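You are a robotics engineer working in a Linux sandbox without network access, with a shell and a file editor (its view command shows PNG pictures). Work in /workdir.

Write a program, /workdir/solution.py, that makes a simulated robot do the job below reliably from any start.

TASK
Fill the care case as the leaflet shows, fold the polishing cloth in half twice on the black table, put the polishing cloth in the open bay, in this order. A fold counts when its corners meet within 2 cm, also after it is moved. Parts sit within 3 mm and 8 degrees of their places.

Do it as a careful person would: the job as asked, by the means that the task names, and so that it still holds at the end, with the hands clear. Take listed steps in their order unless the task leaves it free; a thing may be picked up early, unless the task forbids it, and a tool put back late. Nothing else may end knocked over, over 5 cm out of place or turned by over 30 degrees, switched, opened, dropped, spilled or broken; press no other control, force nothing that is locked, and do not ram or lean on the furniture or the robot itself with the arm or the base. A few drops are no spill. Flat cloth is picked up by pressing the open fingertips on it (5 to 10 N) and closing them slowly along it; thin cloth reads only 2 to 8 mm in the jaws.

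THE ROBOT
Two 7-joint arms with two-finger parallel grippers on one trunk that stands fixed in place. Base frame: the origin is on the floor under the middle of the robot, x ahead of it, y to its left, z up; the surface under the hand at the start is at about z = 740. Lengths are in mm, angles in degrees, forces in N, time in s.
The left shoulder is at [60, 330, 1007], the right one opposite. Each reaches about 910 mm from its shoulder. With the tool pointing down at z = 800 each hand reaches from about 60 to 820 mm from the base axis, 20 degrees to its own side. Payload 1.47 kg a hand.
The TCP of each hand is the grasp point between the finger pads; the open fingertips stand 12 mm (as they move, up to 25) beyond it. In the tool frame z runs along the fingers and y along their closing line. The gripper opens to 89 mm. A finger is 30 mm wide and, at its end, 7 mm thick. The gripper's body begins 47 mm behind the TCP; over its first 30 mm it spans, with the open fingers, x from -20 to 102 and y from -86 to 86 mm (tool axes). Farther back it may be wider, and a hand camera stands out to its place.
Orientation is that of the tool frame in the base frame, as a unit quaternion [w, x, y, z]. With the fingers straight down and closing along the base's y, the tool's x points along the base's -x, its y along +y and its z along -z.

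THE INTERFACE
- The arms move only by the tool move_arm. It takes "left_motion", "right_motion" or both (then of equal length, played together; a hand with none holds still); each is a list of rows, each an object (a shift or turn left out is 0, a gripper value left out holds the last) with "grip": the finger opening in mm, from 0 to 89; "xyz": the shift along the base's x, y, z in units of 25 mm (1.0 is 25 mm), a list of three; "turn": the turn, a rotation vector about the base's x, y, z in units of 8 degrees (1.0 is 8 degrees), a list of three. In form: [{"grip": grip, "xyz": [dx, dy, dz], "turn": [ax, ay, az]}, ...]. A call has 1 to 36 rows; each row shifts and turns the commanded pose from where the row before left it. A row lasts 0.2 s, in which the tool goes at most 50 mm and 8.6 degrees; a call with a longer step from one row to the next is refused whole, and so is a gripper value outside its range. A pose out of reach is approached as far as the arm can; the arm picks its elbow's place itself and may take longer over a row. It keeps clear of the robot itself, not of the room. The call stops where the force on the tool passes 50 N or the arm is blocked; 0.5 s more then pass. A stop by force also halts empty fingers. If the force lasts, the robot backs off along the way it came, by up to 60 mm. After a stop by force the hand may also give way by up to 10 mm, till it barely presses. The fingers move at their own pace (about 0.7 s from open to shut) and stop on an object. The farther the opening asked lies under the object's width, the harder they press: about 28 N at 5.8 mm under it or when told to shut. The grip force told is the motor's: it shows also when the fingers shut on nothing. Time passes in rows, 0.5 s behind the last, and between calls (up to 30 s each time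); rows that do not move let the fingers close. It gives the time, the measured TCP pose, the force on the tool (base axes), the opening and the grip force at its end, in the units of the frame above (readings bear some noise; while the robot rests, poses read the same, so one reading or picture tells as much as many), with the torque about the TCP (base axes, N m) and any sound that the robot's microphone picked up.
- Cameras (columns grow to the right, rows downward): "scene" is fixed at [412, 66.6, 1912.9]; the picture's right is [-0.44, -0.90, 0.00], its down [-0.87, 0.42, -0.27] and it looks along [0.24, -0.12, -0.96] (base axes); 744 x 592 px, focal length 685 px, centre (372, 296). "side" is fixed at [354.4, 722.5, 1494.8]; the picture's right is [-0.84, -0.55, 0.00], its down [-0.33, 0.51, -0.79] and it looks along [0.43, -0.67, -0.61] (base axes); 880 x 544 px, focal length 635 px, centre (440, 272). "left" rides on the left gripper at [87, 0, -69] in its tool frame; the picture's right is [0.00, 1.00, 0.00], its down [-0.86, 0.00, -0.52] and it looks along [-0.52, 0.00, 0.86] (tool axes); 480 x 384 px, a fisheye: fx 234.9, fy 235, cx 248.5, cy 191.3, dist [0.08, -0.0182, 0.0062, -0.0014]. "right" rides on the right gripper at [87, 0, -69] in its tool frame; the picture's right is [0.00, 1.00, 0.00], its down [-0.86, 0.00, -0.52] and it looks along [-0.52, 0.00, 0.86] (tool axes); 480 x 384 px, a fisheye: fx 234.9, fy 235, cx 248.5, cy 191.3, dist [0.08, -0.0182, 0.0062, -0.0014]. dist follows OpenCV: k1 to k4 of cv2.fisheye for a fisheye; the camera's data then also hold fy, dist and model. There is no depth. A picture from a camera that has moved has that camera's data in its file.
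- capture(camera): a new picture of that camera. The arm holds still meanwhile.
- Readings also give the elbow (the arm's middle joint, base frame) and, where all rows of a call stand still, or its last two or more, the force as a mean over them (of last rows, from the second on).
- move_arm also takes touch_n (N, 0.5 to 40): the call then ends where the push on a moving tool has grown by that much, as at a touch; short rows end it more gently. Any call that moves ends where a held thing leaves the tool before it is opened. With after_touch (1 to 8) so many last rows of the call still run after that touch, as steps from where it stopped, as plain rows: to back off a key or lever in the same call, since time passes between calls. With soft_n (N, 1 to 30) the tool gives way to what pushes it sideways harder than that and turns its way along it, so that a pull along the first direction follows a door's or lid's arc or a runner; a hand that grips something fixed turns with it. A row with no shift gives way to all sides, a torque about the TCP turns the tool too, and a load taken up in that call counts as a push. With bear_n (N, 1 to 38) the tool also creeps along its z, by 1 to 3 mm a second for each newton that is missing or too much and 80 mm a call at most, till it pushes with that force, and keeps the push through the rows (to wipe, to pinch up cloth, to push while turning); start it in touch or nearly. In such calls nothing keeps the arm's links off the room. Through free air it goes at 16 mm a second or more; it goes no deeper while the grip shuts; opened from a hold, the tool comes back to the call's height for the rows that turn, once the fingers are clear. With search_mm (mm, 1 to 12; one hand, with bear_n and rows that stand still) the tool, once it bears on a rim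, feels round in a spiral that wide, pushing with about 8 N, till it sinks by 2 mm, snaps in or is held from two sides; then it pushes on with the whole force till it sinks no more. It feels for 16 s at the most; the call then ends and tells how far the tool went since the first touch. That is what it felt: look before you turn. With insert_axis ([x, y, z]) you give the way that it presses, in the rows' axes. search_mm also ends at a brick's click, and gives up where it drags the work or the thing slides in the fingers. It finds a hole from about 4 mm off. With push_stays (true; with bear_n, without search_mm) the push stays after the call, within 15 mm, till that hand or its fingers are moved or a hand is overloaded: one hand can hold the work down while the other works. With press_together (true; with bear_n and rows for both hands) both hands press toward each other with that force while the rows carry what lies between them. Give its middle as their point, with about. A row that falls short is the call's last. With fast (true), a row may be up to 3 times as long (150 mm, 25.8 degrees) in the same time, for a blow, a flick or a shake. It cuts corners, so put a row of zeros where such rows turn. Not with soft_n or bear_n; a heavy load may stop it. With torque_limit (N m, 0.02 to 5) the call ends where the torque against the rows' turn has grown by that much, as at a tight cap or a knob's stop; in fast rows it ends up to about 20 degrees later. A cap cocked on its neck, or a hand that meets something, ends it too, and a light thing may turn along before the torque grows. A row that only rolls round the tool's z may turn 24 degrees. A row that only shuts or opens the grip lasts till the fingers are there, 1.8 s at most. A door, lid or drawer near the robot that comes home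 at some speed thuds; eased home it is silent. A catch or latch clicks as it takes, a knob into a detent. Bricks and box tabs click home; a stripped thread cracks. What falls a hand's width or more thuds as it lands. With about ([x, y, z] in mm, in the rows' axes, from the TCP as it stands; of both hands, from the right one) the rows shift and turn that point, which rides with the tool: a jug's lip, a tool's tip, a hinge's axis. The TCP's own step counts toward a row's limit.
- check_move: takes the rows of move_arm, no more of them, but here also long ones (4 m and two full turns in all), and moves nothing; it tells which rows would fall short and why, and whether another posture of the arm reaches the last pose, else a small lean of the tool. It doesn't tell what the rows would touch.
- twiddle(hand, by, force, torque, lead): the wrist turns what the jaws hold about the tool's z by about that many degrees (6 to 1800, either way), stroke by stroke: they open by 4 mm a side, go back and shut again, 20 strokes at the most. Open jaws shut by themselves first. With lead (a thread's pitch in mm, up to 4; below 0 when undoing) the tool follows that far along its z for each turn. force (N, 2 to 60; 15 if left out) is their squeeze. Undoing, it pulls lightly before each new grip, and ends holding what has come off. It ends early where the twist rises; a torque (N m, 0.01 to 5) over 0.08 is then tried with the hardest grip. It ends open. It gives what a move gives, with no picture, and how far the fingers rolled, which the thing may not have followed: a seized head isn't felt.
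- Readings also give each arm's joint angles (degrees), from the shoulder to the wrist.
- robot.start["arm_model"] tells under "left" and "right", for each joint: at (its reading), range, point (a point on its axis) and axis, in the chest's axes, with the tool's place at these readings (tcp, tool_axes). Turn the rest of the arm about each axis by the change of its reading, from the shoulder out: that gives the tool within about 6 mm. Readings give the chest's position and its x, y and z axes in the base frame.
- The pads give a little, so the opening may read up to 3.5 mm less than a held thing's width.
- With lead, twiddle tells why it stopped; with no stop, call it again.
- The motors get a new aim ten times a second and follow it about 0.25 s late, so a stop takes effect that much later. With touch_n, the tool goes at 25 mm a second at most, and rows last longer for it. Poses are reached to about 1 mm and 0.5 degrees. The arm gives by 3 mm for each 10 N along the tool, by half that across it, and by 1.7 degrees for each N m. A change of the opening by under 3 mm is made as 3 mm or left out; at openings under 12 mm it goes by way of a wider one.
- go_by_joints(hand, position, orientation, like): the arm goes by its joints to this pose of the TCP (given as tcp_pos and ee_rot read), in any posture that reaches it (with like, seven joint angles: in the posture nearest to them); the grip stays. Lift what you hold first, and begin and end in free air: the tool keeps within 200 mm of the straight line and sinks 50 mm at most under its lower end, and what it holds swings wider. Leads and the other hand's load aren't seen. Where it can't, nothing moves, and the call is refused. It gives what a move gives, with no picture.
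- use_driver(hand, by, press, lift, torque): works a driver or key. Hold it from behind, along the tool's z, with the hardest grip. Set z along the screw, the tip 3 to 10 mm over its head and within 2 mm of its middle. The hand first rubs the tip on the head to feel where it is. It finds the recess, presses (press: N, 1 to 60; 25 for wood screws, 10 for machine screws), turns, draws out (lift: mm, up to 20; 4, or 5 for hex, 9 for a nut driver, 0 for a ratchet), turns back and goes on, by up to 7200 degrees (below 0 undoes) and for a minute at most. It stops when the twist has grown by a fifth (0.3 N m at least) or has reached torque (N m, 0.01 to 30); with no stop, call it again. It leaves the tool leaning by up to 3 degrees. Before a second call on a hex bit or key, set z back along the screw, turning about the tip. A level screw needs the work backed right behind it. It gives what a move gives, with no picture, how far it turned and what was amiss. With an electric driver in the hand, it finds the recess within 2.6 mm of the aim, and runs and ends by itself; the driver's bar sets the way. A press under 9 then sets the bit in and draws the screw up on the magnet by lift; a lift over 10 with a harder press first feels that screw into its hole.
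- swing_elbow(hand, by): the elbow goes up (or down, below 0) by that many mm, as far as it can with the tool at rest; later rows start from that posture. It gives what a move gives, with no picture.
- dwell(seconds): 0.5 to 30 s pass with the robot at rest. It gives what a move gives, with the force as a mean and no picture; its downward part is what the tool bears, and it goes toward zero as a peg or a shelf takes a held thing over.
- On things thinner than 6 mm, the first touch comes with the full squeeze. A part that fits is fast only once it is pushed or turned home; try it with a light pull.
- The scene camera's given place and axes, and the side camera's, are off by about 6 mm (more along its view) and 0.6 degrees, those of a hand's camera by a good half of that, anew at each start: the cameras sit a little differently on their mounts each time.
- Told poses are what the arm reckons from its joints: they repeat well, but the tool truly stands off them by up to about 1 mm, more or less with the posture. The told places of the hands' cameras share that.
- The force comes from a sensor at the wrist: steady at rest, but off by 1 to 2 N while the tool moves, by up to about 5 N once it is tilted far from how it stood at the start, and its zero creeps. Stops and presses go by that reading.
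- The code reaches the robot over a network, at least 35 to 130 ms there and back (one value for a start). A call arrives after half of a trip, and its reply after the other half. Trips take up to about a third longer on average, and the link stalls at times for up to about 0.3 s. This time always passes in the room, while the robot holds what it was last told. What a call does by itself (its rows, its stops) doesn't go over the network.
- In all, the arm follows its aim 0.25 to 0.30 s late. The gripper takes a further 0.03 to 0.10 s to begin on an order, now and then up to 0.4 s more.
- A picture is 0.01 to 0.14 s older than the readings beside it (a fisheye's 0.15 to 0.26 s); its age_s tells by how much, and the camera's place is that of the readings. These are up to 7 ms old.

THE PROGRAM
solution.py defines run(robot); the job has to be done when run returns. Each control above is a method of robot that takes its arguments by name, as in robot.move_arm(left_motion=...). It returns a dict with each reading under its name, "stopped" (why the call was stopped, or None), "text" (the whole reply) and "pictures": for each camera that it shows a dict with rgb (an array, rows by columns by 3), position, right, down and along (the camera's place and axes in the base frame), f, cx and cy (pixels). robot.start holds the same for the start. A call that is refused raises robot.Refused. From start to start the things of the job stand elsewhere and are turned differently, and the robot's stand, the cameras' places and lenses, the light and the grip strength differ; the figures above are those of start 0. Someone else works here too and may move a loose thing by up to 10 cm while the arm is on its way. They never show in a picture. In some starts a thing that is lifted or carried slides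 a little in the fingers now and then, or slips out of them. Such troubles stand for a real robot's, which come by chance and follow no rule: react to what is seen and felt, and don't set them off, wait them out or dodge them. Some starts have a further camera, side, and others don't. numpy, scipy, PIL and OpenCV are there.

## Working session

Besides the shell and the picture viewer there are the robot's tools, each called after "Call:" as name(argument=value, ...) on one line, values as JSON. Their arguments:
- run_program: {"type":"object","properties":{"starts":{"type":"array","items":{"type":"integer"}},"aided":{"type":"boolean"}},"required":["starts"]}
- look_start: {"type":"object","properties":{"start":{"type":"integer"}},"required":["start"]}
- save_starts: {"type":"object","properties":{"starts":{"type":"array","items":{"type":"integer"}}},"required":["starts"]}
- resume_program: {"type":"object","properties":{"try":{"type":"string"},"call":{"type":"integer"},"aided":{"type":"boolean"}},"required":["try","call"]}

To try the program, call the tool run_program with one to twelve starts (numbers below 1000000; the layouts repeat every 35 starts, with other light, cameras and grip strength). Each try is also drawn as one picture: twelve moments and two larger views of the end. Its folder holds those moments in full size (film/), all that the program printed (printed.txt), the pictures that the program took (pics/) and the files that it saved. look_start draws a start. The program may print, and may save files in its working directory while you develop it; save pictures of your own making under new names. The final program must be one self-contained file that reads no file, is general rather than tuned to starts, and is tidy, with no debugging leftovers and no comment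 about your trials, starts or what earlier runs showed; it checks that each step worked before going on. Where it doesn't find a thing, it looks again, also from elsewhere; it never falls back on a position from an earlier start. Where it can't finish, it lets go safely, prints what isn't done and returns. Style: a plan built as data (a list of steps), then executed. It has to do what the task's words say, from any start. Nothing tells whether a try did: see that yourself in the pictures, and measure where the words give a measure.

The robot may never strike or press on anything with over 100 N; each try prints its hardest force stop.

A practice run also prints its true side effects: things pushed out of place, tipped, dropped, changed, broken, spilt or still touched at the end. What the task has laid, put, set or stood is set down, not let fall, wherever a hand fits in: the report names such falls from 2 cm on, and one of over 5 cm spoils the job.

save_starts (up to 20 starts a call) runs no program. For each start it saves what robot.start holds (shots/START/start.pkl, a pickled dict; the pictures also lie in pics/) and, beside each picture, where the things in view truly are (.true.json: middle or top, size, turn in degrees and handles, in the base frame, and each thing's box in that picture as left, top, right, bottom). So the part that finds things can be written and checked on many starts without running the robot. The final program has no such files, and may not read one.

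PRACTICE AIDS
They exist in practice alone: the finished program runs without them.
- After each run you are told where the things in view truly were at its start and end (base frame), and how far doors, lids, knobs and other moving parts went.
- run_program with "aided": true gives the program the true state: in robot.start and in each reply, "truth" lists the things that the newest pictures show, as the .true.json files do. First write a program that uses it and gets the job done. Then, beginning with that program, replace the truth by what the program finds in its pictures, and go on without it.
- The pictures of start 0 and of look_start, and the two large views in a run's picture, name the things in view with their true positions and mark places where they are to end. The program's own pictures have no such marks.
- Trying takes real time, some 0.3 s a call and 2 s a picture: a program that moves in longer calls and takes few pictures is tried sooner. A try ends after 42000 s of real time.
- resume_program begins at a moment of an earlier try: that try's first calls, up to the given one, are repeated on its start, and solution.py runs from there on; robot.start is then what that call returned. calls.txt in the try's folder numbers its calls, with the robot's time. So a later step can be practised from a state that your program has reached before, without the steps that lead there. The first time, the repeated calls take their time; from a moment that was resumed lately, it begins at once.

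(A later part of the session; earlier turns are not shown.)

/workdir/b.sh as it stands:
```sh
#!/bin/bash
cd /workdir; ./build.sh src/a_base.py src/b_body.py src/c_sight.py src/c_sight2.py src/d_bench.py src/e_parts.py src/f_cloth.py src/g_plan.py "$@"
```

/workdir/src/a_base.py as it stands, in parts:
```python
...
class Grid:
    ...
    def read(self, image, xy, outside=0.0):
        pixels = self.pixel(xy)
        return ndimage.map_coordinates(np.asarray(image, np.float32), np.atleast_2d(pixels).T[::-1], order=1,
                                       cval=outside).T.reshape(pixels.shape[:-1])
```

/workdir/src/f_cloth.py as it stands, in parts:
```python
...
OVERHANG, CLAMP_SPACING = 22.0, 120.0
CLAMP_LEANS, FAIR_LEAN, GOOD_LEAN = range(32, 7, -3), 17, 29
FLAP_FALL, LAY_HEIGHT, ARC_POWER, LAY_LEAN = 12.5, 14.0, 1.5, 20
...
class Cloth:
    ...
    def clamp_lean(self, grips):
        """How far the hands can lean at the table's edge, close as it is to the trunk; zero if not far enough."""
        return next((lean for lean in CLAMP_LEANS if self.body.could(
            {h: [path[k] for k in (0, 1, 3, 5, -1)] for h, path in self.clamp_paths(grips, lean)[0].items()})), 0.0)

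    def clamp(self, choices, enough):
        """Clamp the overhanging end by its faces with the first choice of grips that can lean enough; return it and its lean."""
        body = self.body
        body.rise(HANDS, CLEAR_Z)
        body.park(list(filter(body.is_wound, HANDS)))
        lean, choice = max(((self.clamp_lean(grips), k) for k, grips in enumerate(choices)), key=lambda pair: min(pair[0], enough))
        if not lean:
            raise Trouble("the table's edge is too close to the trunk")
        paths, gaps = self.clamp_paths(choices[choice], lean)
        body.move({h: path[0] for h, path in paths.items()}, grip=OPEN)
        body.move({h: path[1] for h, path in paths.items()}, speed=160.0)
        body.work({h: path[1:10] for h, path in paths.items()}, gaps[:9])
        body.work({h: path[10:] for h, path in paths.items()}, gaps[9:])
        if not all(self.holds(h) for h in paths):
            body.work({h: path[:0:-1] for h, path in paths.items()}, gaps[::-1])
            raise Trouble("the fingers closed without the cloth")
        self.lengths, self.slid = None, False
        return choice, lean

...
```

```bash
cd /workdir; cat src/b_body.py; cat exp/e14.py
```

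```text
# ---------------------------------------------------------------- the robot

ROW_TIME = 0.2
MOST_ROWS = 36
WRIST_BACK, WRIST_OUT = 247.0, 76.0
ARM_FOLDED, ARM_SPAN = 220.0, 634.0
ROLL_RANGE = 150.0
CAMERA_AT = np.array([87.0, 0.0, -69.0])
USUAL_POSTURE = [10.0, -10.0, -10.0, 125.0, 0.0, 65.0, 0.0]


def hand_boxes(gap):
    """The gripper, its camera and the wrist as boxes in the tool frame: lower and upper corners."""
    tip, inner, link = tip_length(gap), gap / 2, 53.0 + 0.4 * gap
    jaw = [[(-15, inner, tip - 8), (15, inner + 7, tip)],
           [(-15, inner, tip - 42), (15, inner + 13, tip - 8)],
           [(-14, inner, -42), (14, (inner + 21 + link) / 2, tip - 42)],
           [(-14, inner, -75), (14, link, -42)]]
    mirrored = [[(a[0], -b[1], a[2]), (b[0], -a[1], b[2])] for a, b in jaw]
    return np.array(jaw + mirrored + [[(-24, -50, -70), (24, 50, -45)], [(-36, -50, -150), (36, 50, -70)],
                                      [(-56, -17, -125), (-32, 17, -78)], [(70, -16, -102), (111, 16, -62)],
                                      [(36, -10, -135), (90, 10, -85)], [(-46, -46, -300), (46, 46, -150)]], float)


def hand_points(pose, gap):
    """Points all over the hand at this pose."""
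    boxes = hand_boxes(gap)
    shares = np.array(list(itertools.product([0.0, 0.5, 1.0], repeat=3)))
    return pose.pos + (boxes[:, :1] + shares * (boxes[:, 1:] - boxes[:, :1])).reshape(-1, 3) @ pose.axes.T


def hand_clearance(pose, gap, points):
    """How near the hand at this pose comes to any of these points."""
    local = (points - pose.pos) @ pose.axes
    local = local[np.abs(local[:, :2]).max(1) < 150.0]
    boxes = hand_boxes(gap)[:, :, None]
    beyond = np.maximum(boxes[:, 0] - local, local - boxes[:, 1])
    return float((np.linalg.norm(np.maximum(beyond, 0.0), axis=-1) + np.minimum(beyond.max(-1), 0.0)).min(initial=40.0))


class Body:
    """Both arms and the cameras. It keeps track of the commanded poses, as rows are relative."""

    def __init__(self, robot):
        self.robot = robot
        self.now = robot.start
        chest = np.array(self.now["chest position"])
        self.shoulder = {h: chest + robot.start["arm_model"][h]["point"][0] for h in HANDS}
        self.mount = {h: np.zeros(6) for h in HANDS}
        self.aim = {}
        for hand in HANDS:
            roll = SIDE[hand] * self.now[hand + "_joint angles"][6]
            self.aim[hand] = self.measured(hand, self.outward(hand, self.now[hand + "_tcp_pos"]) + roll)

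    def measured(self, hand, yaw_near=None):
        w, x, y, z = self.now[hand + "_ee_rot"]
        yaw_near = self.aim[hand].yaw if yaw_near is None else yaw_near
        return Pose.of(self.now[hand + "_tcp_pos"], Rotation.from_quat([x, y, z, w]), yaw_near)

    def gap(self, hand):
        return self.now[hand + "_finger_gap"]

    @property
    def slipped(self):
        return "left the tool" in (self.now["stopped"] or "")

    def force(self, hand):
        return np.array(self.now[hand + "_force"])

    def outward(self, hand, xy):
        """The bearing from the shoulder to a place; the wrist rolls about equally far to both sides of it."""
        return bearing(np.asarray(xy)[:2] - self.shoulder[hand][:2])

    def stretch(self, hand, pose):
        """How far the wrist is from the shoulder at this pose."""
        finger = pose.axes[:, 2]
        span = pose.pos - WRIST_BACK * finger - self.shoulder[hand]
        along = span @ finger
        return float(np.hypot(along, norm(span - along * finger) - WRIST_OUT))

    def spans(self, hand, pose, spare=0.0):
        return ARM_FOLDED + spare <= self.stretch(hand, pose) <= ARM_SPAN - spare

    def reaches(self, hand, pose):
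        """Whether the arm gets there without a joint at its end and without its wrist bending over backward."""
        out = self.outward(hand, pose.pos)
        most_lean = max(12.0, (norm((pose.pos - self.shoulder[hand])[:2]) - 480.0) / 5.0)
        wrist = pose.pos - WRIST_BACK * pose.axes[:, 2]
        return (abs(pose.yaw - out) <= ROLL_RANGE and pose.lean @ heading(out) <= most_lean
                and SIDE[hand] * wrist[1] > -240.0 and self.spans(hand, pose))

    def _least_lean(self, hand, pose_at):
        poses = (pose_at(lean) for lean in sorted(range(-30, 50), key=abs))
        return next((pose for pose in poses if self.spans(hand, pose, 4.0)), None) or pose_at(40.0)

    def reaching(self, hand, tip, yaw, gap=0.0, lean=(0.0, 0.0)):
        """The pose that brings the fingertips to a place, leaning outward or inward no more than it must."""
        out = heading(self.outward(hand, tip))
        return self._least_lean(hand, lambda more: Pose.by_tip(tip, yaw, lean + more * out, gap))

    def lifted(self, hand, pose, by):
        """The pose with its fingertips higher, leaning further only where the arm is too short for that."""
        if self.spans(hand, pose.raised(by)):
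            return pose.raised(by)
        return self.reaching(hand, pose.tip() + [0.0, 0.0, by], pose.yaw, lean=pose.lean)

    def apart(self, poses, gap=40.0):
        """Whether both hands and forearms have room at these poses."""
        wrists = {h: (p.pos - WRIST_BACK * p.axes[:, 2])[:2] for h, p in poses.items()}
        for hand in HANDS:
            forearm = np.linspace(self.shoulder[hand][:2], wrists[hand] - WRIST_OUT * heading(
                self.outward(hand, wrists[hand])), 30)
            if np.linalg.norm(forearm - wrists[OTHER[hand]], axis=1).min() < 172.0:
                return False
        return hand_clearance(poses["left"], gap, hand_points(poses["right"], gap)) > 8.0

    def could(self, paths):
        """Whether the robot itself reckons that the arms get through these poses from where they stand."""
        reply = self.robot.check_move(**{h + "_motion": [self._row(a, b, None) for a, b in zip([self.aim[h]] + p, p)]
                                         for h, p in paths.items()})
        return "fall short" not in reply["text"]

    def look(self, camera):
        view = View(self.robot.capture(camera=camera)["pictures"][camera])
        return view.remounted(self.mount[camera]) if camera in HANDS else view

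    def send(self, rows, **options):
        self.now = self.robot.move_arm(**{hand + "_motion": r for hand, r in rows.items()}, **options)
        return self.now["stopped"]

    def set_grip(self, hands, openings, **options):
        """Work the fingers through a list of openings, one to a row, while the arms stand."""
        hands = [hands] if isinstance(hands, str) else hands
        return self.send({h: [{"grip": float(g)} for g in np.atleast_1d(openings)] for h in hands}, **options)

    def _spaced(self, paths, speed):
        """Cut paths of equally many poses into rows, with a soft start and a soft end."""
        turn_rate = max(speed, 240.0) / 240.0 * 7.8
        legs = [max(max(norm(b.pos - a.pos) / (speed * ROW_TIME), 1e-3,
                        np.hypot(b.yaw - a.yaw, norm(b.lean - a.lean)) / turn_rate)
                    for a, b in pairs) for pairs in zip(*(itertools.pairwise(p) for p in paths.values()))]
        marks = np.concatenate([[0.0], np.cumsum(legs)])
        soft_in, soft_out = ([0.5], [0.5, 0.15]) if speed > 80.0 else ([], [])
        steps = soft_in + [1.0] * max(int(np.ceil(marks[-1] - sum(soft_in + soft_out))), int(speed <= 80.0)) + soft_out
        places = np.interp(np.cumsum(steps) / sum(steps) * marks[-1], marks, np.arange(len(marks)))
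        whole = np.minimum(places.astype(int), len(legs) - 1)
        return {hand: [path[0]] + [path[i].toward(path[i + 1], place - i) for i, place in zip(whole, places)]
                for hand, path in paths.items()}

    def move(self, paths, speed=240.0, grip=None, rest=0, **options):
        """Take one or both hands through their poses. Returns whether a touch ended the move."""
        paths = {h: [self.aim[h]] + (p if isinstance(p, list) else [p]) for h, p in paths.items()}
        poses = {h: p[1:] + [p[-1]] * rest for h, p in self._spaced(paths, speed).items()}
        count = len(next(iter(poses.values())))
        return any(self._play({h: p[first:first + MOST_ROWS] for h, p in poses.items()}, [grip] * MOST_ROWS,
                              **options, **({"fast": True} if speed > 240.0 else {}))
                   for first in range(0, count, MOST_ROWS))

    def press(self, poses, grips, force):
        """Play one pose and one opening to a row while the fingertips bear on what is under them."""
        self._play({h: [self.aim[h]] * 4 + [q.shifted(self.aim[h].pos - p[0].pos) for q in p] for h, p in poses.items()},
                   [grips[0]] * 4 + list(grips), bear_n=force)

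    def work(self, poses, grips):
        """Play one pose and one opening to a row."""
        self._play(poses, list(grips))

    def _play(self, poses, grips, **options):
        stopped = self.send({h: [self._row(a, b, g) for a, b, g in zip([self.aim[h]] + p, p, grips)]
                             for h, p in poses.items()}, **options)
        touched = "as was asked" in (stopped or "")
        short = "out of reach" in self.now["text"] and max(self._off(h, p[-1]) for h, p in poses.items()) > 6.0
        for hand, path in poses.items():
            begin, end = self.aim[hand], path[-1]
            actual = self.measured(hand, min(path, key=lambda pose: self._off(hand, pose)).yaw)
            if touched:
                line = end.pos - begin.pos
                self.aim[hand] = begin.toward(end, (actual.pos - begin.pos) @ line / max(line @ line, 1e-6))
            elif stopped or short:
                self.aim[hand] = actual
            elif "bear_n" in options:
                finger = end.axes[:, 2]
                self.aim[hand] = end.shifted(((actual.pos - end.pos) @ finger + 0.3 * options["bear_n"]) * finger)
            else:
                free = norm(self.force(hand)) < 3.0
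                self.aim[hand] = actual if free and self._off(hand, end) > 3.5 else end
        if short or (stopped and not touched):
            raise Trouble(stopped or "an arm fell short of its aim")
        return touched

    def _off(self, hand, pose):
        actual = self.measured(hand)
        return max(norm(actual.pos - pose.pos), 2.0 * np.degrees((actual.rot * pose.rot.inv()).magnitude()))

    @staticmethod
    def _row(a, b, grip):
        row = {"xyz": ((b.pos - a.pos) / 25.0).tolist(),
               "turn": ((b.rot * a.rot.inv()).as_rotvec(degrees=True) / 8.0).tolist()}
        return row if grip is None else {**row, "grip": float(grip)}

    def trim(self, hand, pose, within=0.6):
        """Take out what is left between the measured pose and the wanted one."""
        for _ in range(2):
            if self._off(hand, pose) < within:
                break
            self.send({hand: [self._row(self.measured(hand), pose, None), {}]})
        self.aim[hand] = pose

    def rise(self, hands, height):
        """Lift the fingertips straight up to a height, where they are below it."""
        lifts = {h: height - self.aim[h].tip()[2] for h in hands}
        if max(lifts.values()) > 1.0:
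            self.move({h: self.lifted(h, self.aim[h], max(by, 0.0)) for h, by in lifts.items()})

    def park(self, hands=HANDS):
        """Take the hands out to the sides, where they hide nothing, with the arms in their usual posture."""
        rests = {h: Pose(np.array([330.0, SIDE[h] * 570.0, 980.0]), SIDE[h] * 30.0) for h in hands}
        away = {h: p for h, p in rests.items() if self._off(h, p) > 5.0}
        if away:
            self.rise(away, 900.0)
            self.move(away)
        for hand in filter(self.is_wound, hands):
            self.unwind(hand, rests[hand])

    def is_wound(self, hand):
        """Whether the arm has drifted far from its usual posture."""
        joints = self.now[hand + "_joint angles"]
        return joints[5] < 10.0 or abs(joints[2]) > 40.0 or abs(joints[4]) > 25.0

    def unwind(self, hand, pose):
        """Go to a pose by the joints, into the usual posture."""
        x, y, z, w = pose.rot.as_quat()
        try:
            self.now = self.robot.go_by_joints(hand=hand, position=pose.pos.tolist(), orientation=[w, x, y, z],
                                               like=USUAL_POSTURE)
        except self.robot.Refused:
            return
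        self.aim[hand] = self.measured(hand, pose.yaw)

    def viewpoint(self, hand, target, distance, yaw=None):
        """A pose from which the hand's camera has the target midway between the fingertips and the picture's top."""
        out = self.outward(hand, target)
        sight = np.array([-np.sin(np.radians(15.0)), 0.0, np.cos(np.radians(15.0))])
        yaw, plumb = (out, 15.0) if yaw is None else (yaw, 0.0)

        def pose_at(lean):
            pose = Pose(np.asarray(target, float), yaw, (plumb + lean) * heading(out))
            return pose.shifted(-pose.axes @ (distance * sight + CAMERA_AT))

        return self._least_lean(hand, pose_at)

    def look_from(self, hand, pose):
        self.rise([hand], min(pose.tip()[2], 880.0))
        self.move({hand: pose}, grip=OPEN, rest=int(self._off(hand, pose) > 5.0))
        return self.look(hand)
# logging only; works without aid
import time, os, pickle, traceback
LOG=open('log.txt','w'); T0=time.time()
def log(*a): _print(*a,file=LOG,flush=True)
_print=print
def print(*a): log('SAYS',*a); _print(*a)
def r0(a,n=0): return np.round(np.asarray(a,float),n).astype(int if n==0 else float).tolist()
_Body=Body
class Body(_Body):
    k=0; truth=[]
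    def send(s,rows,**kw):
        st=super().send(rows,**kw); n=s.now
        extra=[l for l in n['text'].split('\n') if not l.startswith(('left_','right_','time','chest')) and 'allow a turn' not in l]
        who=[f.name for f in traceback.extract_stack()[:-1] if f.name not in('move','set_grip','_play','<genexpr>','g','press','rub','carry_both')][-1]
        log(f"  [{n['time']:.1f} r{time.time()-T0:.0f}] {who}",*[f"{h[0]} {r0(n[h+'_tcp_pos'],1)} y{s.measured(h).yaw:.0f} l{norm(s.measured(h).lean):.0f} F{n[h+'_force']} g{n[h+'_finger_gap']} J{r0(n[h+'_joint angles'])}".replace(', ',',') for h in rows],' '.join(extra)[:170])
        return st
    def look(s,camera,tag=''):
        r=s.robot.capture(camera=camera); s.k+=1
        p=r['pictures'][camera]
        tag=tag or [f.name for f in traceback.extract_stack()[:-1] if f.name not in('look_from','g')][-1]
        os.makedirs('obs',exist_ok=True)
        try:
            pickle.dump(dict(pic={k:v for k,v in p.items() if k!='rgb'},file=sorted(f for f in os.listdir('pics') if f.endswith(camera+'.png'))[-1],cam=camera,tag=tag,truth=r.get('truth',[]),now={k:v for k,v in s.now.items() if k not in('pictures','truth','text','arm_model')},mount=s.mount.get(camera),room=globals().get('CC') and CC.bench.room and dict(near=CC.bench.room.near,case=(CC.bench.room.case.xy,CC.bench.room.case.yaw))),open(f'obs/{s.k:03d}.pkl','wb'))
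        except Exception as e: log('  LOGERR',repr(e))
        log(f'  pic {s.k} {camera} {tag}')
        v=View(p)
        return v.remounted(s.mount[camera]) if camera in HANDS else v
def W(cls,name,after):
    f=getattr(cls,name)
    def g(s,*a,**k):
        r=f(s,*a,**k)
        try: after(s,r,*a)
        except Exception as e: log('  LOGERR',name,repr(e))
        return r
    g.__name__=name; setattr(cls,name,g)
def hs(g): return g and [f"{h[0]}:{r0(x.pose.tip()[:2])} c{x.cost}{'+' if x.way>0 else '-'} l{norm(x.pose.lean):.0f}" for h,x in g.holds.items()]+list(g.aside)
def pl(p): return f'{r0(p.pos,1)} tilt {p.tilt:.0f}'
W(Cloth,'choose_grasp',lambda s,r:log('CHOSE',hs(r)))
W(Cloth,'pinch',lambda s,r,p,*a:log('  PINCH',r0(a,1),[s.body.gap(h) for h in p]))
W(Cloth,'hang',lambda s,r,t:log('HANG',round(r),[s.body.gap(h) for h in HANDS]))
W(Cloth,'smooth',lambda s,r:log('SMOOTHED patience',s.patience))
W(Cloth,'fetch',lambda s,r:log('FETCH'))
W(Cloth,'rub',lambda s,r,g,st,f:f==3.0 and log('PULL',[r0(p.tip()[:2]-s.middle) for p in st[0][1].values()]))
W(Cloth,'clamp_lean',lambda s,r,g:log('LEAN',r,list(g)))
W(Cloth,'clamp',lambda s,r,c,e:log('CLAMP',r,{h:(r0(v),s.body.gap(h)) for h,v in c[r[0]].items()}))
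W(Cloth,'far_end',lambda s,r,*a:log('FAR',r0(r,1),r0(s.body.aim['right'].tip())))
W(Cloth,'landings',lambda s,r,*a:log('LANDINGS',[(a,r0(bearing(b)-s.bay.yaw),r0(c[-1].yaw),r0(c[-1].lean)) for a,b,c in r]))
W(Cloth,'slide_to_edge',lambda s,r,*a:log('SLID',a))
W(Cloth,'survey',lambda s,r:log('SEEN',s.layers,r0(sides_of(r.tips)),'whole',r0(sides_of(r.whole_tips)),'D',round(r.shear),round(r.cover,2),'pic',s.body.k,f"t{s.body.now['time']:.0f} r{time.time()-T0:.0f}"))
W(Cloth,'halve',lambda s,r:log('OPEN SIDE',s.open_side))
W(Bench,'find_case',lambda s,r:log('CASE',r0(s.room.case.xy,1),r0(s.room.case.yaw,1),'near',round(s.room.near,1)))
W(Kit,'measure',lambda s,r,h,p,*a:log('MEASURE',p.name,h,r,p in s.places and pl(s.places[p])))
W(Kit,'take',lambda s,r,t:log('TOOK',t.grip.part.name,t.hand,t.grip.pitch,t.into_case,s.body.gap(t.hand)))
W(Kit,'sink',lambda s,r,*a:log('SINK',round(r,1)))
W(Kit,'press_on',lambda s,r,spot,pose:log('PRESS',round(r,1),'lean',r0(norm(pose.lean))))
W(Kit,'shove',lambda s,r,h,p:log('SHOVE',h,p.name))
_attempt=attempt
def attempt(action,name,*rem):
    fn=getattr(getattr(action,'func',action),'__name__','')
    def a():
        try: return action()
        except Trouble: raise
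        except Exception: log('BUG',traceback.format_exc()); raise
    r=_attempt(a,name,*rem)
    if fn in('advance','halve','quarter','stow','centre_in_bay','take_stock'): log('DID',name,f't{BB.now["time"]:.0f} r{time.time()-T0:.0f}')
    if fn in('overhangs',) and r: log('OVERHANGS',r0(CC.corners-[CC.bench.room.near,CC.lane]),'near',round(CC.bench.room.near,1))
    return r
_cinit=Cloth.__init__
def cinit(s,bench):
    global CC,BB
    _cinit(s,bench); CC=s; BB=bench.body
Cloth.__init__=cinit
```

```bash
cd /workdir; cp src/f_cloth.py exp/old_cloth9.py
python - <<'E'
import re
p='src/f_cloth.py'; s=open(p).read()
s=s.replace("CLAMP_LEANS, FAIR_LEAN, GOOD_LEAN = range(32, 7, -3), 17, 29","CLAMP_LEANS, FAIR_LEAN, GOOD_LEAN = range(32, 7, -3), 14, 29")
s=s.replace("close as it is to the trunk; zero if not far enough.","close as it is to the robot; zero if not far enough.")
s=s.replace("the table's edge is too close to the trunk","the table's edge is too close to the robot's stand")
open(p,'w').write(s)
E
./b.sh exp/e14.py; cd tools; (time TAIL=600 python dry.py 0 3) 2>&1 | tail -40
```

```text
All done.
 pic 8 t144 r5
SLID (4,)
SEEN 4 [152, 143, 153, 143] whole [152, 143, 153, 143] D 0 0.24 pic 9 t163 r5
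SLID (4,)
SEEN 4 [151, 143, 152, 142] whole [151, 143, 152, 142] D 0 0.24 pic 10 t177 r6
OVERHANGS [[-22, 72], [132, 72], [131, -72], [-22, -71]] near 445.0
OVERHANGS [[-22, 72], [132, 72], [131, -72], [-22, -71]] near 445.0
LANDINGS [(90.0, 0, 68, [19, -7]), (-90.0, 0, -112, [19, -7])]
LEAN 32 ['right']
LEAN 32 ['right']
CLAMP (0, 32) {'right': ([-36, 90], 2.5)}
DID put the cloth in the bay t208 r7
SEEN 4 [141, 153, 142, 152] whole [141, 153, 142, 152] D 1 0.23 pic 11 t213 r8
SAYS All done.

0 ['LANDINGS [(90.0, 0, 68, [19, -7]), (-90.0, 0, -112, [19, -7])]', 'SAYS All done.'] {'close@quarter': 1, 'close@unclamp': 1}
All done.
c 8 t155 r5
SLID (4,)
SEEN 4 [153, 142, 153, 143] whole [153, 142, 153, 143] D 0 0.24 pic 9 t174 r5
SLID (4,)
SEEN 4 [151, 143, 151, 142] whole [151, 143, 151, 142] D -1 0.24 pic 10 t189 r6
OVERHANGS [[-22, 72], [132, 72], [131, -72], [-22, -71]] near 295.0
OVERHANGS [[-22, 72], [132, 72], [131, -72], [-22, -71]] near 295.0
LANDINGS [(90.0, 180, 88, [20, -1]), (-90.0, 180, -92, [20, -1])]
LEAN 32 ['right']
LEAN 32 ['right']
CLAMP (0, 32) {'right': ([39, 90], 2.5)}
DID put the cloth in the bay t214 r7
SEEN 4 [141, 153, 141, 152] whole [141, 153, 141, 152] D 0 0.23 pic 11 t219 r7
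SAYS All done.

3 ['LANDINGS [(90.0, 180, 88, [20, -1]), (-90.0, 180, -92, [20, -1])]', 'SAYS All done.'] {'left roll@park': 175, 'close@clamp': 1, 'left stretch@clamp': 194, 'left stretch@quarter': 189, 'close@quarter': 1, 'close@unclamp': 1, 'close@park': 1}

real	0m16.035s
user	0m15.093s
sys	0m1.182s
```

```bash
cd /workdir; cat src/e_parts.py
```

```text
# ---------------------------------------------------------------- the parts

STEEP_PITCHES = [0, 8, -8, 16, -16, 24, -24, 30, -30, 36, -36]
ALL_PITCHES = STEEP_PITCHES + [sign * pitch for pitch in (44, 52, 60, 70, 90, 115, 128, 136, 144, 152, 165, 180) for sign in (1, -1)]
LETTING_GO, SEATED, NEARLY_SEATED, CAUGHT = 5.0, 2.6, 5.0, 16.0
TILTS = (0.0, 90.0, 180.0)
# Where a part is tried when it stands on its pocket's rim: along the fingers' width and along their closing line.
PROBES = sorted((2.2 * (i * heading(0.0) + j * heading(60.0)) for i, j in itertools.product(range(-4, 5), repeat=2)),
                key=lambda probe: norm(probe * [0.7, 1.0]))[1:21]
SPIRAL = [radius * heading(45.0 * i) for i, radius in enumerate([*np.linspace(0.0, 3.8, 7), *[3.8] * 9, 2.0, 0.0, 0.0, 0.0])]


@dataclass(frozen=True)
class Grip:
    """A way to hold a part: the angle from its downward axis to the fingers, and whether by the ends of its length."""
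    part: Part
    pitch: float
    by_ends: bool = False

    @property
    def from_above(self):
        return abs(self.pitch) < 45.0

    @property
    def width(self):
        if self.from_above and not self.by_ends:
            return 2.0 * next(band[3] for band in self.part.bands if band[1] > self.part.grip_height + 2.0)
        return 2.0 * self.part.half[0 if self.by_ends else 1]

    def poses(self, placement, yaw_near):
        """The hand's poses all round the part at which its closing line is about level."""
        part = self.part
        spins = np.arange(0.0, 360.0, 180.0 if part.long else 15.0) + 90.0 * self.by_ends
        spot = placement.to_room([0.0, 0.0, part.grip_height - part.height / 2 if self.from_above else 1.0])
        depth = (0.0 if self.from_above else min(6.0, part.half[1] - 9.0)) - tip_length(self.width)
        for spin in spins:
            rot = placement.rot * Rotation.from_euler("xyz", [180.0, self.pitch, spin], degrees=True)
            _, closing, finger = rot.as_matrix().T
            if abs(closing[2]) < (0.45 if part.long else 0.2) and finger[2] < -0.3:
                yield Pose.of(spot + depth * finger, rot, yaw_near)


@dataclass(frozen=True)
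class Stance:
    """A hand's pose at a part, how far its fingers open there, and how far it must stay above that pose."""
    cost: float
    pose: Pose
    gap: float
    short: float
    placement: Placement


@dataclass(frozen=True)
class Transfer:
    hand: str
    grip: Grip
    pick: Stance
    put: Stance
    into_case: bool


class Kit:
    """Finds the parts and brings them into their pockets."""

    def __init__(self, bench):
        self.bench, self.body = bench, bench.body
        self.places = {}
        self.upset = set()
        self.doubts = []
        self.heap = np.zeros((0, 3))
        self.lost_at = None
        self.holding = None
        self.misses, self.pressed, self.leeway = 0, False, SEATED

    # -- looking

    def note(self, part, placement):
        self.places[part] = placement
        self.bench.things[part] = placement.to_room(part.skin)

    def forget(self, part, xy):
        """From now on the part may be anywhere about this place, and may have fallen over."""
        self.places.pop(part, None)
        self.bench.things.pop(part, None)
        self.upset.add(part)
        self.lost_at = xy[:2]

    def scan(self, view, wanted=None):
        """Note the parts that a picture shows upright, and the wanted one however it lies."""
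        bench, room, sight = self.bench, self.bench.room, Sight(view)
        near = view.dist is not None
        grid = Grid(view.pos, 330.0, 4.0) if near else room.grid(4.0)
        tilts = {part: TILTS if part is wanted else (0.0,) for part in bench.missing
                 if part is wanted or part not in self.upset}
        for part, find in spot_parts(sight, room, tilts, {p: p.seated(room.case) for p in bench.seated}, grid).items():
            before = self.places.get(part)
            doubted = any(p is part and norm(pos[:2] - find.placement.pos[:2]) < 30.0 for p, pos in self.doubts)
            if before is None:
                trusted = find.likeness > (0.7 if doubted else LEAST_LIKENESS)
            else:
                trusted = near and not doubted and find.likeness > SURE_LIKENESS and norm(before.pos - view.pos) < 420.0
            if trusted:
                self.note(part, find.placement)
        return sight

    def views_of_table(self):
        """Pictures from the scene camera and from the hands, first of where a part was lost."""
        body, room = self.body, self.bench.room
        spots = [(np.array([room.near + ahead, room.left - aside]), 400.0) for aside in range(210, 1200, 290)
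                 for ahead in (130.0, 340.0)]
        if self.lost_at is not None:
            spots = [(self.lost_at, 330.0)] + sorted(spots, key=lambda spot: norm(spot[0] - self.lost_at))
        for i, (xy, distance) in enumerate(spots):
            if i == (self.lost_at is not None):
                yield self.bench.overlook()
            hand = "left" if xy[1] > 0.0 else "right"
            pose = body.viewpoint(hand, at(xy, TABLE_Z), distance)
            if body.spans(hand, pose) and self.bench.clearance(pose, OPEN) > 10.0:
                body.park([OTHER[hand]])
                yield body.look_from(hand, pose)

    def take_stock(self):
        """Find the heap of cloth and the parts, before anything is carried past them."""
        for i, view in enumerate(itertools.islice(self.views_of_table(), 7)):
            self.scan(view)
            if i == 0:
                self.heap = heap_points(find_cloth(view, self.bench.room, TABLE_Z + 12.0, 3.0)[0])
            if i >= 2 and len(self.places) == len(self.bench.missing):
                break

    def search(self, part):
        for view in self.views_of_table():
            self.scan(view, part if part in self.upset else None)
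            if part in self.places:
                return
        self.doubts = []
        self.upset.add(part)
        raise Trouble(f"the {part.name} is nowhere to be seen")

    def measure(self, hand, part, hovers):
        """Look closely from two poses. Returns whether the part is there and now known well enough to be taken."""
        room, sights = self.bench.room, []
        for pose in hovers:
            expected = self.places[part]
            self.bench.fly(hand, pose, OPEN, rest=1)
            sights.append(self.scan(self.body.look(hand)))
            if norm(self.places[part].pos - expected.pos) > 25.0:
                return False
        xy = self.places[part].pos[:2]
        upright = [find_near(sight, room, part, 0.0, xy, 20.0) for sight in sights]
        if (part not in self.upset and self.on_bare_table(xy) and min(find.likeness for find in upright) > LEAST_LIKENESS
                and norm(upright[0].placement.pos - upright[1].placement.pos) < 16.0):
            self.note(part, cross_bearings(sights, part, [find.placement for find in upright]))
            return True
        find = self.examine(part, sights, xy)
        if find.likeness < LEAST_LIKENESS:
            self.give_up_place(part)
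        if find.likeness > LEAST_LIKENESS * (1.0 if self.on_bare_table(xy) else 0.4):
            self.note(part, find.placement)
        return part in self.places

    def examine(self, part, sights, xy):
        """How a part lies that may have fallen over or onto something."""
        fits = [fit_level(sights, part, find_near(sight, self.bench.room, part, tilt, xy, 30.0).placement)
                for sight in sights for tilt in TILTS]
        fits.sort(key=lambda find: -find.score * (1.05 if find.placement.tilt < 1.0 else 1.0))
        if self.on_bare_table(fits[0].placement.pos):
            return fits[0]
        return triangulate(sights, part, [find.placement for find in fits])

    def give_up_place(self, part):
        self.doubts.append((part, self.places[part].pos))
        self.forget(part, self.places[part].pos)

    def on_bare_table(self, xy):
        return self.bench.room.case.outside(xy, CASE_HALF) > 10.0 and self.off_heap(xy) > 5.0

    def off_heap(self, xy):
        return np.linalg.norm(self.heap[:, :2] - xy[..., None, :2], axis=-1).min(-1, initial=999.0)

    # -- planning

    def stance(self, hand, grip, placement, taking):
        """The least awkward pose for taking or for leaving a part, or None."""
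        body, bench, part = self.body, self.bench, grip.part
        out = body.outward(hand, placement.pos)
        support = bench.room.support(placement.pos[:2], part)
        sunk = support == FLOOR_Z and bench.room.case.to_local(placement.pos)[1] > DIVIDER_Y
        options = ([(24.0, 0.0, 0.0), (12.0, 0.0, 2.0), (6.0, 0.0, 4.0), (6.0, 5.0, 7.0)] if taking else
                   [(LETTING_GO, short, short / 3.0) for short in (0.0, 3.0, 6.0, 9.0)[:4 if sunk else 1]])
        found = []
        for pose in grip.poses(placement, out):
            if not (body.reaches(hand, pose) and body.spans(hand, pose.raised(50.0), 2.0)):
                continue
            for wider, short, cost in options:
                gap, low = min(grip.width + wider, OPEN), pose.raised(short)
                room = min(bench.clearance(p, gap, [part]) for p in (low, low.raised(30.0)))
                if room > 1.2 and hand_points(low, grip.width)[:, 2].min() > (INSERT_Z if sunk else support) + 0.8:
                    cost += (norm(pose.lean) / 10.0 + abs(pose.yaw - out) / 70.0 + abs(pose.yaw - body.aim[hand].yaw) / 150.0
                             + max(5.0 - room, 0.0) / 1.5 + max(4.0 - hand_clearance(low, gap, self.heap), 0.0) / 3.0)
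                    found.append(Stance(cost, pose, gap, short, placement))
                    break
        return min(found, key=lambda stance: stance.cost, default=None)

    def free_spots(self, hand, part, near):
        """Places on the bare table, with room all round, that this hand and the right one reach."""
        bench = self.bench
        places = Grid([bench.room.near + 250.0, 0.0], np.array([200.0, 600.0]), 20.0).xy.reshape(-1, 2)
        far = {h: np.linalg.norm(places - self.body.shoulder[h][:2], axis=1) for h in HANDS}
        places = places[bench.room.free(places, 45.0) & (far["right"] > 380.0) & (np.maximum(far["right"], far[hand]) < 675.0)]
        things = np.concatenate([self.heap] + [points[::4] for thing, points in bench.things.items() if thing is not part])
        room = np.minimum(np.linalg.norm(places[:, None] - things[:, :2], axis=-1).min(1), bench.room.inside(places) + 10.0)
        order = np.argsort(np.linalg.norm(places - near[:2], axis=1) + 10.0 * np.maximum(55.0 + part.half[0] - room, 0.0))
        return places[order[room[order] > part.half[0] + 12.0]][:24:8]

    def grips(self, part, pitches):
        return [Grip(part, pitch, by_ends) for pitch in pitches for by_ends in (False, True)[:1 + bool(part.long)]]

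    def best_transfer(self, hand, grips, placement, goals, into_case=False):
        """The least awkward way to take a part from a placement to the first possible one of these goals, or None."""
        best = (np.inf, None)
        for grip in grips:
            if placement.tilt < 5.0 and abs(grip.pitch) / 5.0 > best[0]:
                break
            pick = self.stance(hand, grip, placement, True)
            put = pick and next(filter(None, (self.stance(hand, grip, goal, False) for goal in goals)), None)
            if put and pick.cost + put.cost + 4.0 * grip.by_ends < best[0]:
                best = (pick.cost + put.cost + 4.0 * grip.by_ends, Transfer(hand, grip, pick, put, into_case))
        return best[1]

    def seatings(self, part):
        """The grips with which a part can be brought into its pocket, each with the hand's stance there."""
        seat = part.seated(self.bench.room.case)
        stances = {grip: stance for grip in self.grips(part, STEEP_PITCHES) if (stance := self.stance("right", grip, seat, False))}
        if not stances:
            raise Trouble(f"the hand does not fit at the pocket of the {part.name}")
        return {grip: stance for grip, stance in stances.items() if abs(grip.pitch) <= part.most_pitch} or stances

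    def hands_by_distance(self, part):
        return sorted(HANDS, key=lambda hand: norm(self.places[part].pos - self.body.shoulder[hand]))

    def plan(self, part):
        """A transfer into the pocket; failing that, one to a place from which the part can be seated or righted; or None."""
        now, seating = self.places[part], list(self.seatings(part))
        transfer = self.best_transfer("right", seating, now, [part.seated(self.bench.room.case)], True) if now.tilt < 20.0 else None
        next_grips = {0.0: seating, 90.0: self.grips(part, [-60]), 180.0: self.grips(part, [-152])}
        for tilt, hand in itertools.product(TILTS, self.hands_by_distance(part)):
            if transfer is None and tilt < now.tilt + 45.0:
                goals = (part.resting(xy, TABLE_Z, self.body.outward("right", xy) + turn, tilt)
                         for xy in self.free_spots(hand, part, now.pos)
                         for turn in (range(0, 360, 45) if tilt else range(0, 180, 45) if part.long else [0.0]))
                useful = (goal for goal in goals if any(self.stance("right", grip, goal, True) for grip in next_grips[tilt]))
                transfer = self.best_transfer(hand, self.grips(part, ALL_PITCHES), now, list(itertools.islice(useful, 8)))
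        return transfer

    # -- handling

    def is_seated(self, part):
        return part in self.bench.seated

    def advance(self, part):
        """Bring a part into its pocket, or to a place from which that can be done."""
        hand, transfer = self.close_in(part)
        off = self.places[part].pos - part.seated(self.bench.room.case).pos
        if not self.pressed and norm(off[:2]) < 8.0 and off[2] < 12.0 and self.places[part].tilt < 24.0:
            self.press_home(part, min(self.seatings(part).values(), key=lambda stance: stance.cost).pose)
        elif transfer is None or self.misses >= 3:
            self.shove(hand, part)
        else:
            self.take(transfer)
            self.carry(transfer)
            (self.insert if transfer.into_case else self.set_down)(transfer)

    def hovers(self, hand, part, transfer):
        """Two poses over the part from which the hand's camera sees it at a slant and from different sides."""
        body, middle = self.body, self.places[part].pos
        tip = at(middle, max(self.bench.things[part][:, 2].max() + 25.0, TABLE_Z + 70.0))
        pick = transfer.pick.pose if transfer else body.reaching(hand, tip, body.outward(hand, tip))
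        poses = [body.reaching(hand, tip + [0.0, 0.0, higher], pick.yaw + turn, lean=lean)
                 for lean in (np.zeros(2), pick.lean) for higher in (0.0, 50.0) for turn in range(-120, 121, 40)]
        poses = [p for p in poses if body.reaches(hand, p) and self.bench.clearance(p, OPEN) > 10.0]
        if not poses and not transfer:
            self.give_up_place(part)
            raise Trouble(f"the {part.name} seems to be out of reach")

        def merit(pair):
            first, last = (unit(pose.pos + pose.axes @ CAMERA_AT - middle)[:2] for pose in pair)
            turning = abs(body.aim[hand].yaw - pair[0].yaw) + abs(pair[0].yaw - pair[1].yaw) + abs(pair[1].yaw - pick.yaw)
            awkward = turning + sum(pose.pos[2] + norm(pose.lean) for pose in pair)
            return min(norm(first), norm(last), 0.42) * min(abs(across(unit(first)) @ unit(last)), 0.9) - awkward / 4000.0

        return max(itertools.product(poses or [body.lifted(hand, pick, tip[2] - pick.tip()[2])], repeat=2), key=merit)

    def close_in(self, part):
        """Bring a hand over the part and measure it from there. Returns the hand and its transfer, if there is one."""
        body = self.body
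        for _ in range(6):
            if part not in self.places:
                self.search(part)
            first = self.plan(part)
            hand = first.hand if first else self.hands_by_distance(part)[0]
            if body.is_wound(hand):
                body.park([hand])
            hovers = self.hovers(hand, part, first)
            if hand == "right" or body.aim["right"].pos[1] > -150.0 or not all(
                    body.apart({"left": hover, "right": body.aim["right"]}) for hover in hovers):
                body.park([OTHER[hand]])
            if self.measure(hand, part, hovers):
                transfer = self.plan(part)
                if transfer is None or transfer.hand == hand:
                    return hand, transfer
        raise Trouble(f"the {part.name} is not where it was seen")

    def shove(self, hand, part):
        """Press lightly on a part that can't be taken as it lies, and draw it toward its pocket or toward open ground."""
        body, bench, case = self.body, self.bench, self.bench.room.case
        points, middle = bench.things[part], self.places[part].pos
        top = points[points[:, 2] > points[:, 2].max() - 2.0].mean(0)
        if norm(case.to_room(part.pocket) - middle[:2]) < 20.0:
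            way = case.to_room(part.pocket) - top[:2]
        elif case.outside(middle, CASE_HALF) < 0.0:
            way = case.to_room([0.0, BAY_Y]) - top[:2]
        else:
            way = next(iter(self.free_spots(hand, part, middle)), body.shoulder[hand][:2]) - top[:2]
        shift = at(unit(way) * np.clip(norm(way), 10.0, 34.0), 0.0)
        poses = [body.reaching(hand, top - shift / 4 + [0.0, 0.0, 20.0], body.aim[hand].yaw + turn, lean=lean).raised(-20.0)
                 for lean in (np.zeros(2), *(20.0 * heading(90.0 * i) for i in range(4))) for turn in sorted(range(-180, 181, 30), key=abs)]
        pose = next((p for p in poses if body.reaches(hand, p)
                     and min(bench.clearance(q, 0.0, [part]) for q in (p, p.shifted(shift))) > 1.5), None)
        self.misses, self.pressed = 0, False
        if pose is None:
            self.give_up_place(part)
            raise Trouble(f"no hand gets at the {part.name} where it is")
        bench.fly(hand, pose.raised(20.0), 0.0, rest=2)
        self.forget(part, middle + shift)
        if body.move({hand: pose.raised(-12.0)}, speed=25.0, touch_n=3.0):
            body.press({hand: [pose.shifted(share * shift) for share in [*np.linspace(0.0, 1.0, 12), 1.0, 1.0]]}, [0.0] * 14, 3.0)
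        body.rise([hand], CLEAR_Z)

    def has_hold(self, transfer):
        return -4.6 < self.body.gap(transfer.hand) - transfer.grip.width < 6.0

    def take(self, transfer):
        body, hand, grip, pick = self.body, transfer.hand, transfer.grip, transfer.pick
        above = pick.pose.raised(self.bench.things[grip.part][:, 2].max() + 14.0 - pick.pose.tip(pick.gap)[2])
        self.bench.fly(hand, above, pick.gap)
        body.trim(hand, above)
        self.forget(grip.part, pick.pose.pos)
        self.misses, self.pressed = self.misses + 1, False
        if body.move({hand: pick.pose.raised(pick.short)}, speed=25.0, touch_n=6.0):
            raise Trouble(f"the hand met something on its way down to the {grip.part.name}")
        body.set_grip(hand, [grip.width - 6.0])
        if not self.has_hold(transfer):
            raise Trouble(f"the fingers closed without the {grip.part.name}")
        self.holding, self.misses = transfer, 0

    def carry(self, transfer):
        """Take the part to just above its goal, no higher than the things on the way ask for."""
        body, bench, hand, pick = self.body, self.bench, transfer.hand, transfer.pick
        start, end = body.aim[hand], transfer.put.pose
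        load = (pick.placement.to_room(transfer.grip.part.skin[::5]) - start.pos) @ start.axes
        things = KDTree(np.concatenate([self.heap, *bench.things.values()]))

        def risen(pose, floor):
            return pose.raised(floor - (pose.pos + load @ pose.axes.T)[:, 2].min())

        def clear(pose):
            return (things.query(pose.pos + load @ pose.axes.T)[0].min() > 18.0
                    and bench.clearance(pose, transfer.grip.width) > 3.0)

        shares = np.linspace(0.0, 1.0, 3 + int(max(norm(end.pos - start.pos) / 25.0, abs(end.yaw - start.yaw) / 12.0)))
        for bow in (0.0, 70.0, 140.0):
            way = [start.toward(end, s).shifted([-bow * np.sin(np.pi * s), 0.0, 0.0]) for s in shares]
            floors = np.array([next((z for z in (765.0, 800.0, 828.0, 866.0) if clear(risen(p, z))), np.inf) for p in way])
            if np.isfinite(floors[1:-1]).all():
                break
        floors = ndimage.maximum_filter1d(np.minimum(floors, 866.0), 3)
        floors = np.minimum(np.maximum.accumulate(floors), np.maximum.accumulate(floors[::-1])[::-1])
        way = [body.lifted(hand, pose, risen(pose, floor).pos[2] - pose.pos[2]) for pose, floor in zip(way, floors)]
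        body.move({hand: way[0]}, speed=100.0)
        body.move({hand: way[1:]}, speed=180.0, rest=1)

    def lower(self, hand, pose, above, short=0.0):
        """Lower the held part by touch. Returns how far above the pose the hand has stopped."""
        body = self.body
        body.move({hand: pose.raised(above)}, speed=80.0)
        body.trim(hand, pose.raised(above))
        body.move({hand: pose.raised(short or -5.0)}, speed=25.0, touch_n=4.0)
        return body.measured(hand).pos[2] - pose.pos[2]

    def release(self, transfer):
        body, hand = self.body, transfer.hand
        body.set_grip(hand, [min(transfer.grip.width + LETTING_GO + 8.0 * (not transfer.into_case), OPEN)])
        self.holding = None
        top = transfer.put.placement.to_room(transfer.grip.part.skin)[:, 2].max()
        body.move({hand: body.aim[hand].raised(top + 30.0 - body.aim[hand].tip()[2])}, speed=80.0)

    def set_down(self, transfer):
        high = self.lower(transfer.hand, transfer.put.pose, 20.0)
        self.release(transfer)
        self.note(transfer.grip.part, transfer.put.placement)
        if abs(high) < 4.0 and transfer.put.placement.tilt < 1.0:
            self.upset.discard(transfer.grip.part)

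    def insert(self, transfer):
        """Look at the case once more, lower the part into its pocket, and make sure that it is down."""
        body, bench, part, put = self.body, self.bench, transfer.grip.part, transfer.put
        if not bench.follow_case(body.look("right"), 4.0):
            self.put_aside()
            bench.find_case()
            return
        goal = part.seated(bench.room.case)
        pose = min(transfer.grip.poses(goal, put.pose.yaw), key=lambda p: abs(p.yaw - put.pose.yaw))
        pose = pose.raised(transfer.pick.short)
        high = self.sink(pose, max(put.short - transfer.pick.short, 0.0))
        if high > 12.0:
            raise Trouble(f"the {part.name} does not go into its pocket")
        self.release(transfer)
        self.note(part, goal.nudged(np.array([0.0, 0.0, max(high, 0.0), 0.0, 0.0, 0.0])))
        self.press_home(part, pose)

    def sink(self, pose, short):
        """Lower the held part into its pocket, trying round about while it stands on the rim. Returns its height."""
        body = self.body
        rim = self.lower("right", pose, INSERT_Z - FLOOR_Z + 16.0, short)
        there, high = pose, rim
        for probe in PROBES:
            if high < max(12.0, rim - 7.0):
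                break
            there = pose.shifted(at(probe @ Frame(np.zeros(2), pose.yaw).axes, 0.0))
            body.move({"right": [body.aim["right"].at_height(pose.pos[2] + rim + 2.5), there.raised(rim + 2.5)]},
                      speed=30.0, rest=1)
            body.move({"right": there.raised(short or -5.0)}, speed=20.0, touch_n=5.0)
            high = body.measured("right").pos[2] - pose.pos[2]
        if short + 2.0 < high < max(12.0, rim - 7.0):
            body.move({"right": there.raised(short or -5.0)}, speed=20.0, touch_n=10.0)
        return body.measured("right").pos[2] - pose.pos[2]

    def press_home(self, part, pose):
        """Press on the part in its pocket with shut fingers, a long one at both ends. It is seated once it is felt to be down.

        The arm's own reckoning of its height may be off: a small excess is put up with once the part has been set in anew.
        """
        bench = self.bench
        self.body.park(["left"])
        for _ in range(3):
            bench.check_case()
            heights = [self.press_on(at(bench.room.case.to_room(np.add(part.pocket, [along, 0.0])), FLOOR_Z + part.height), pose)
                       for along in (-0.65 * part.long, 0.65 * part.long)[:1 + bool(part.long)]]
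            if np.abs(heights).max() < self.leeway:
                del self.places[part]
                bench.seated.append(part)
                bench.note_case(bench.room.case)
                self.pressed = False
                return
            if not any(SEATED <= high < CAUGHT for high in heights):
                break
        if np.abs(heights).max() < NEARLY_SEATED:
            self.leeway = min(self.leeway + 1.5, NEARLY_SEATED)
        self.pressed = True
        self.upset.add(part)

    def press_on(self, spot, pose):
        """How far above a spot the fingers are stopped. A part that is caught a little high is then rubbed round."""
        body, top = self.body, Pose.by_tip(spot, pose.yaw, pose.lean)
        top = top.shifted(15.0 * min(norm(pose.lean) / 10.0, 1.0) * np.sign(top.axes[2, 0]) * top.axes[:, 0])
        self.bench.fly("right", top.raised(26.0), 0.0, rest=2)
        body.move({"right": top.raised(-7.0)}, speed=25.0, touch_n=8.0)
        high = body.measured("right").pos[2] - top.pos[2]
        if SEATED <= high < CAUGHT:
            body.press({"right": [top.shifted(at(xy, 0.0)) for xy in SPIRAL]}, [0.0] * len(SPIRAL), 4.0)
        body.move({"right": top.raised(30.0)}, speed=80.0)
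        return high

    def put_aside(self):
        """Stand the held part on a free spot of the table."""
        transfer = self.holding
        hand, grip, part = transfer.hand, transfer.grip, transfer.grip.part
        here = self.body.aim[hand]
        goals = [part.resting(xy, TABLE_Z, bearing(transfer.put.placement.rot.apply([1.0, 0.0, 0.0])),
                              transfer.put.placement.tilt) for xy in self.free_spots(hand, part, transfer.pick.pose.pos)]
        put = next(filter(None, (self.stance(hand, grip, goal, False) for goal in goals)), transfer.pick)
        transfer = replace(transfer, put=put, into_case=False)
        height = CLEAR_Z + 60.0
        self.body.move({hand: [self.body.lifted(hand, p, height - p.tip()[2]) for p in (here, put.pose)]}, speed=180.0)
        self.set_down(transfer)

    def let_go(self):
        """After a trouble: set down a part that is still held, or note where it got lost, and lift the hands."""
        body, transfer = self.body, self.holding
        if transfer and self.has_hold(transfer) and not body.slipped:
            self.put_aside()
        elif transfer:
            self.lost_at, self.doubts = body.aim[transfer.hand].pos[:2], []
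        self.holding = None
        for hand in HANDS:
            if body.aim[hand].tip()[2] < CLEAR_Z - 1.0:
                body.set_grip(hand, [min(body.gap(hand) + 12.0, OPEN)])
                body.rise([hand], CLEAR_Z)
```

```bash
cd /workdir; cat exp/p3.py; ls runs | tail -16; cat runs/027_start29/printed.txt | head -80
```

```text
LOG=open('log.txt','w')
def log(*a): print(*a,file=LOG,flush=True)
def why(t):
    import re
    if 'fall short' not in t: return 'ok'
    m=re.search(r'\(row (\d+): ([^;]*); short by ([\d.]+)',t)
    return (f"{m[1]}{'B' if 'body' in m[2] else 'J'+''.join(re.findall(r'\d',m[2].split('(')[0])) if 'joint' in m[2] else m[2][:12]}{float(m[3]):.0f}" if m else t[:40])+('*' if 'another posture' in t else '')
def run(robot):
    B=Body(robot); B.park(); near=195.
    class R: pass
    C=Cloth.__new__(Cloth); C.bench=R(); C.bench.room=R(); C.bench.room.near=near
    for yaw in (90.,-90.):
        B.move({'right':Pose(np.array([380.,-60.,900.]),yaw)})
        for y in (-120,-60,0,60,120,200,300):
            o=[]
            for lean in (0,8,14,20,26,32):
                p=C.clamp_paths({'right':(y,yaw)},max(lean,5.1))[0]['right']
                p=[Pose.by_tip([near+60,y,820.],yaw)]+[p[k] for k in (1,3,5,-1)]
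                t=robot.check_move(right_motion=[B._row(a,b,None) for a,b in zip([B.aim['right']]+p,p)])['text']
                o.append(why(t))
            log('fwd yaw',yaw,'y',y,o,B.now['right_joint angles'])
    for yaw in (0.,180.):
        B.move({'right':Pose(np.array([380.,-60.,900.]),yaw)})
        for y in (-140,-75,0,75,150):
            o=[]
            for lean in (-32,-20,-12,0,12,20,32):
                p=[Pose.by_tip([near+60,y,820.],yaw),Pose.by_tip([near-16,y,770.],yaw,[0,lean]),Pose.by_tip([near-16,y,735.],yaw,[0,lean])]
                t=robot.check_move(right_motion=[B._row(a,b,None) for a,b in zip([B.aim['right']]+p,p)])['text']
                o.append(why(t))
            log('side yaw',yaw,'y',y,o)
    log(t)
025_start186
025_start190
025_start195
026_start205
026_start206
026_start207
026_start208
026_start209
026_start210
026_start211
026_start212
026_start213
026_start214
026_start215
026_start216
027_start29
```

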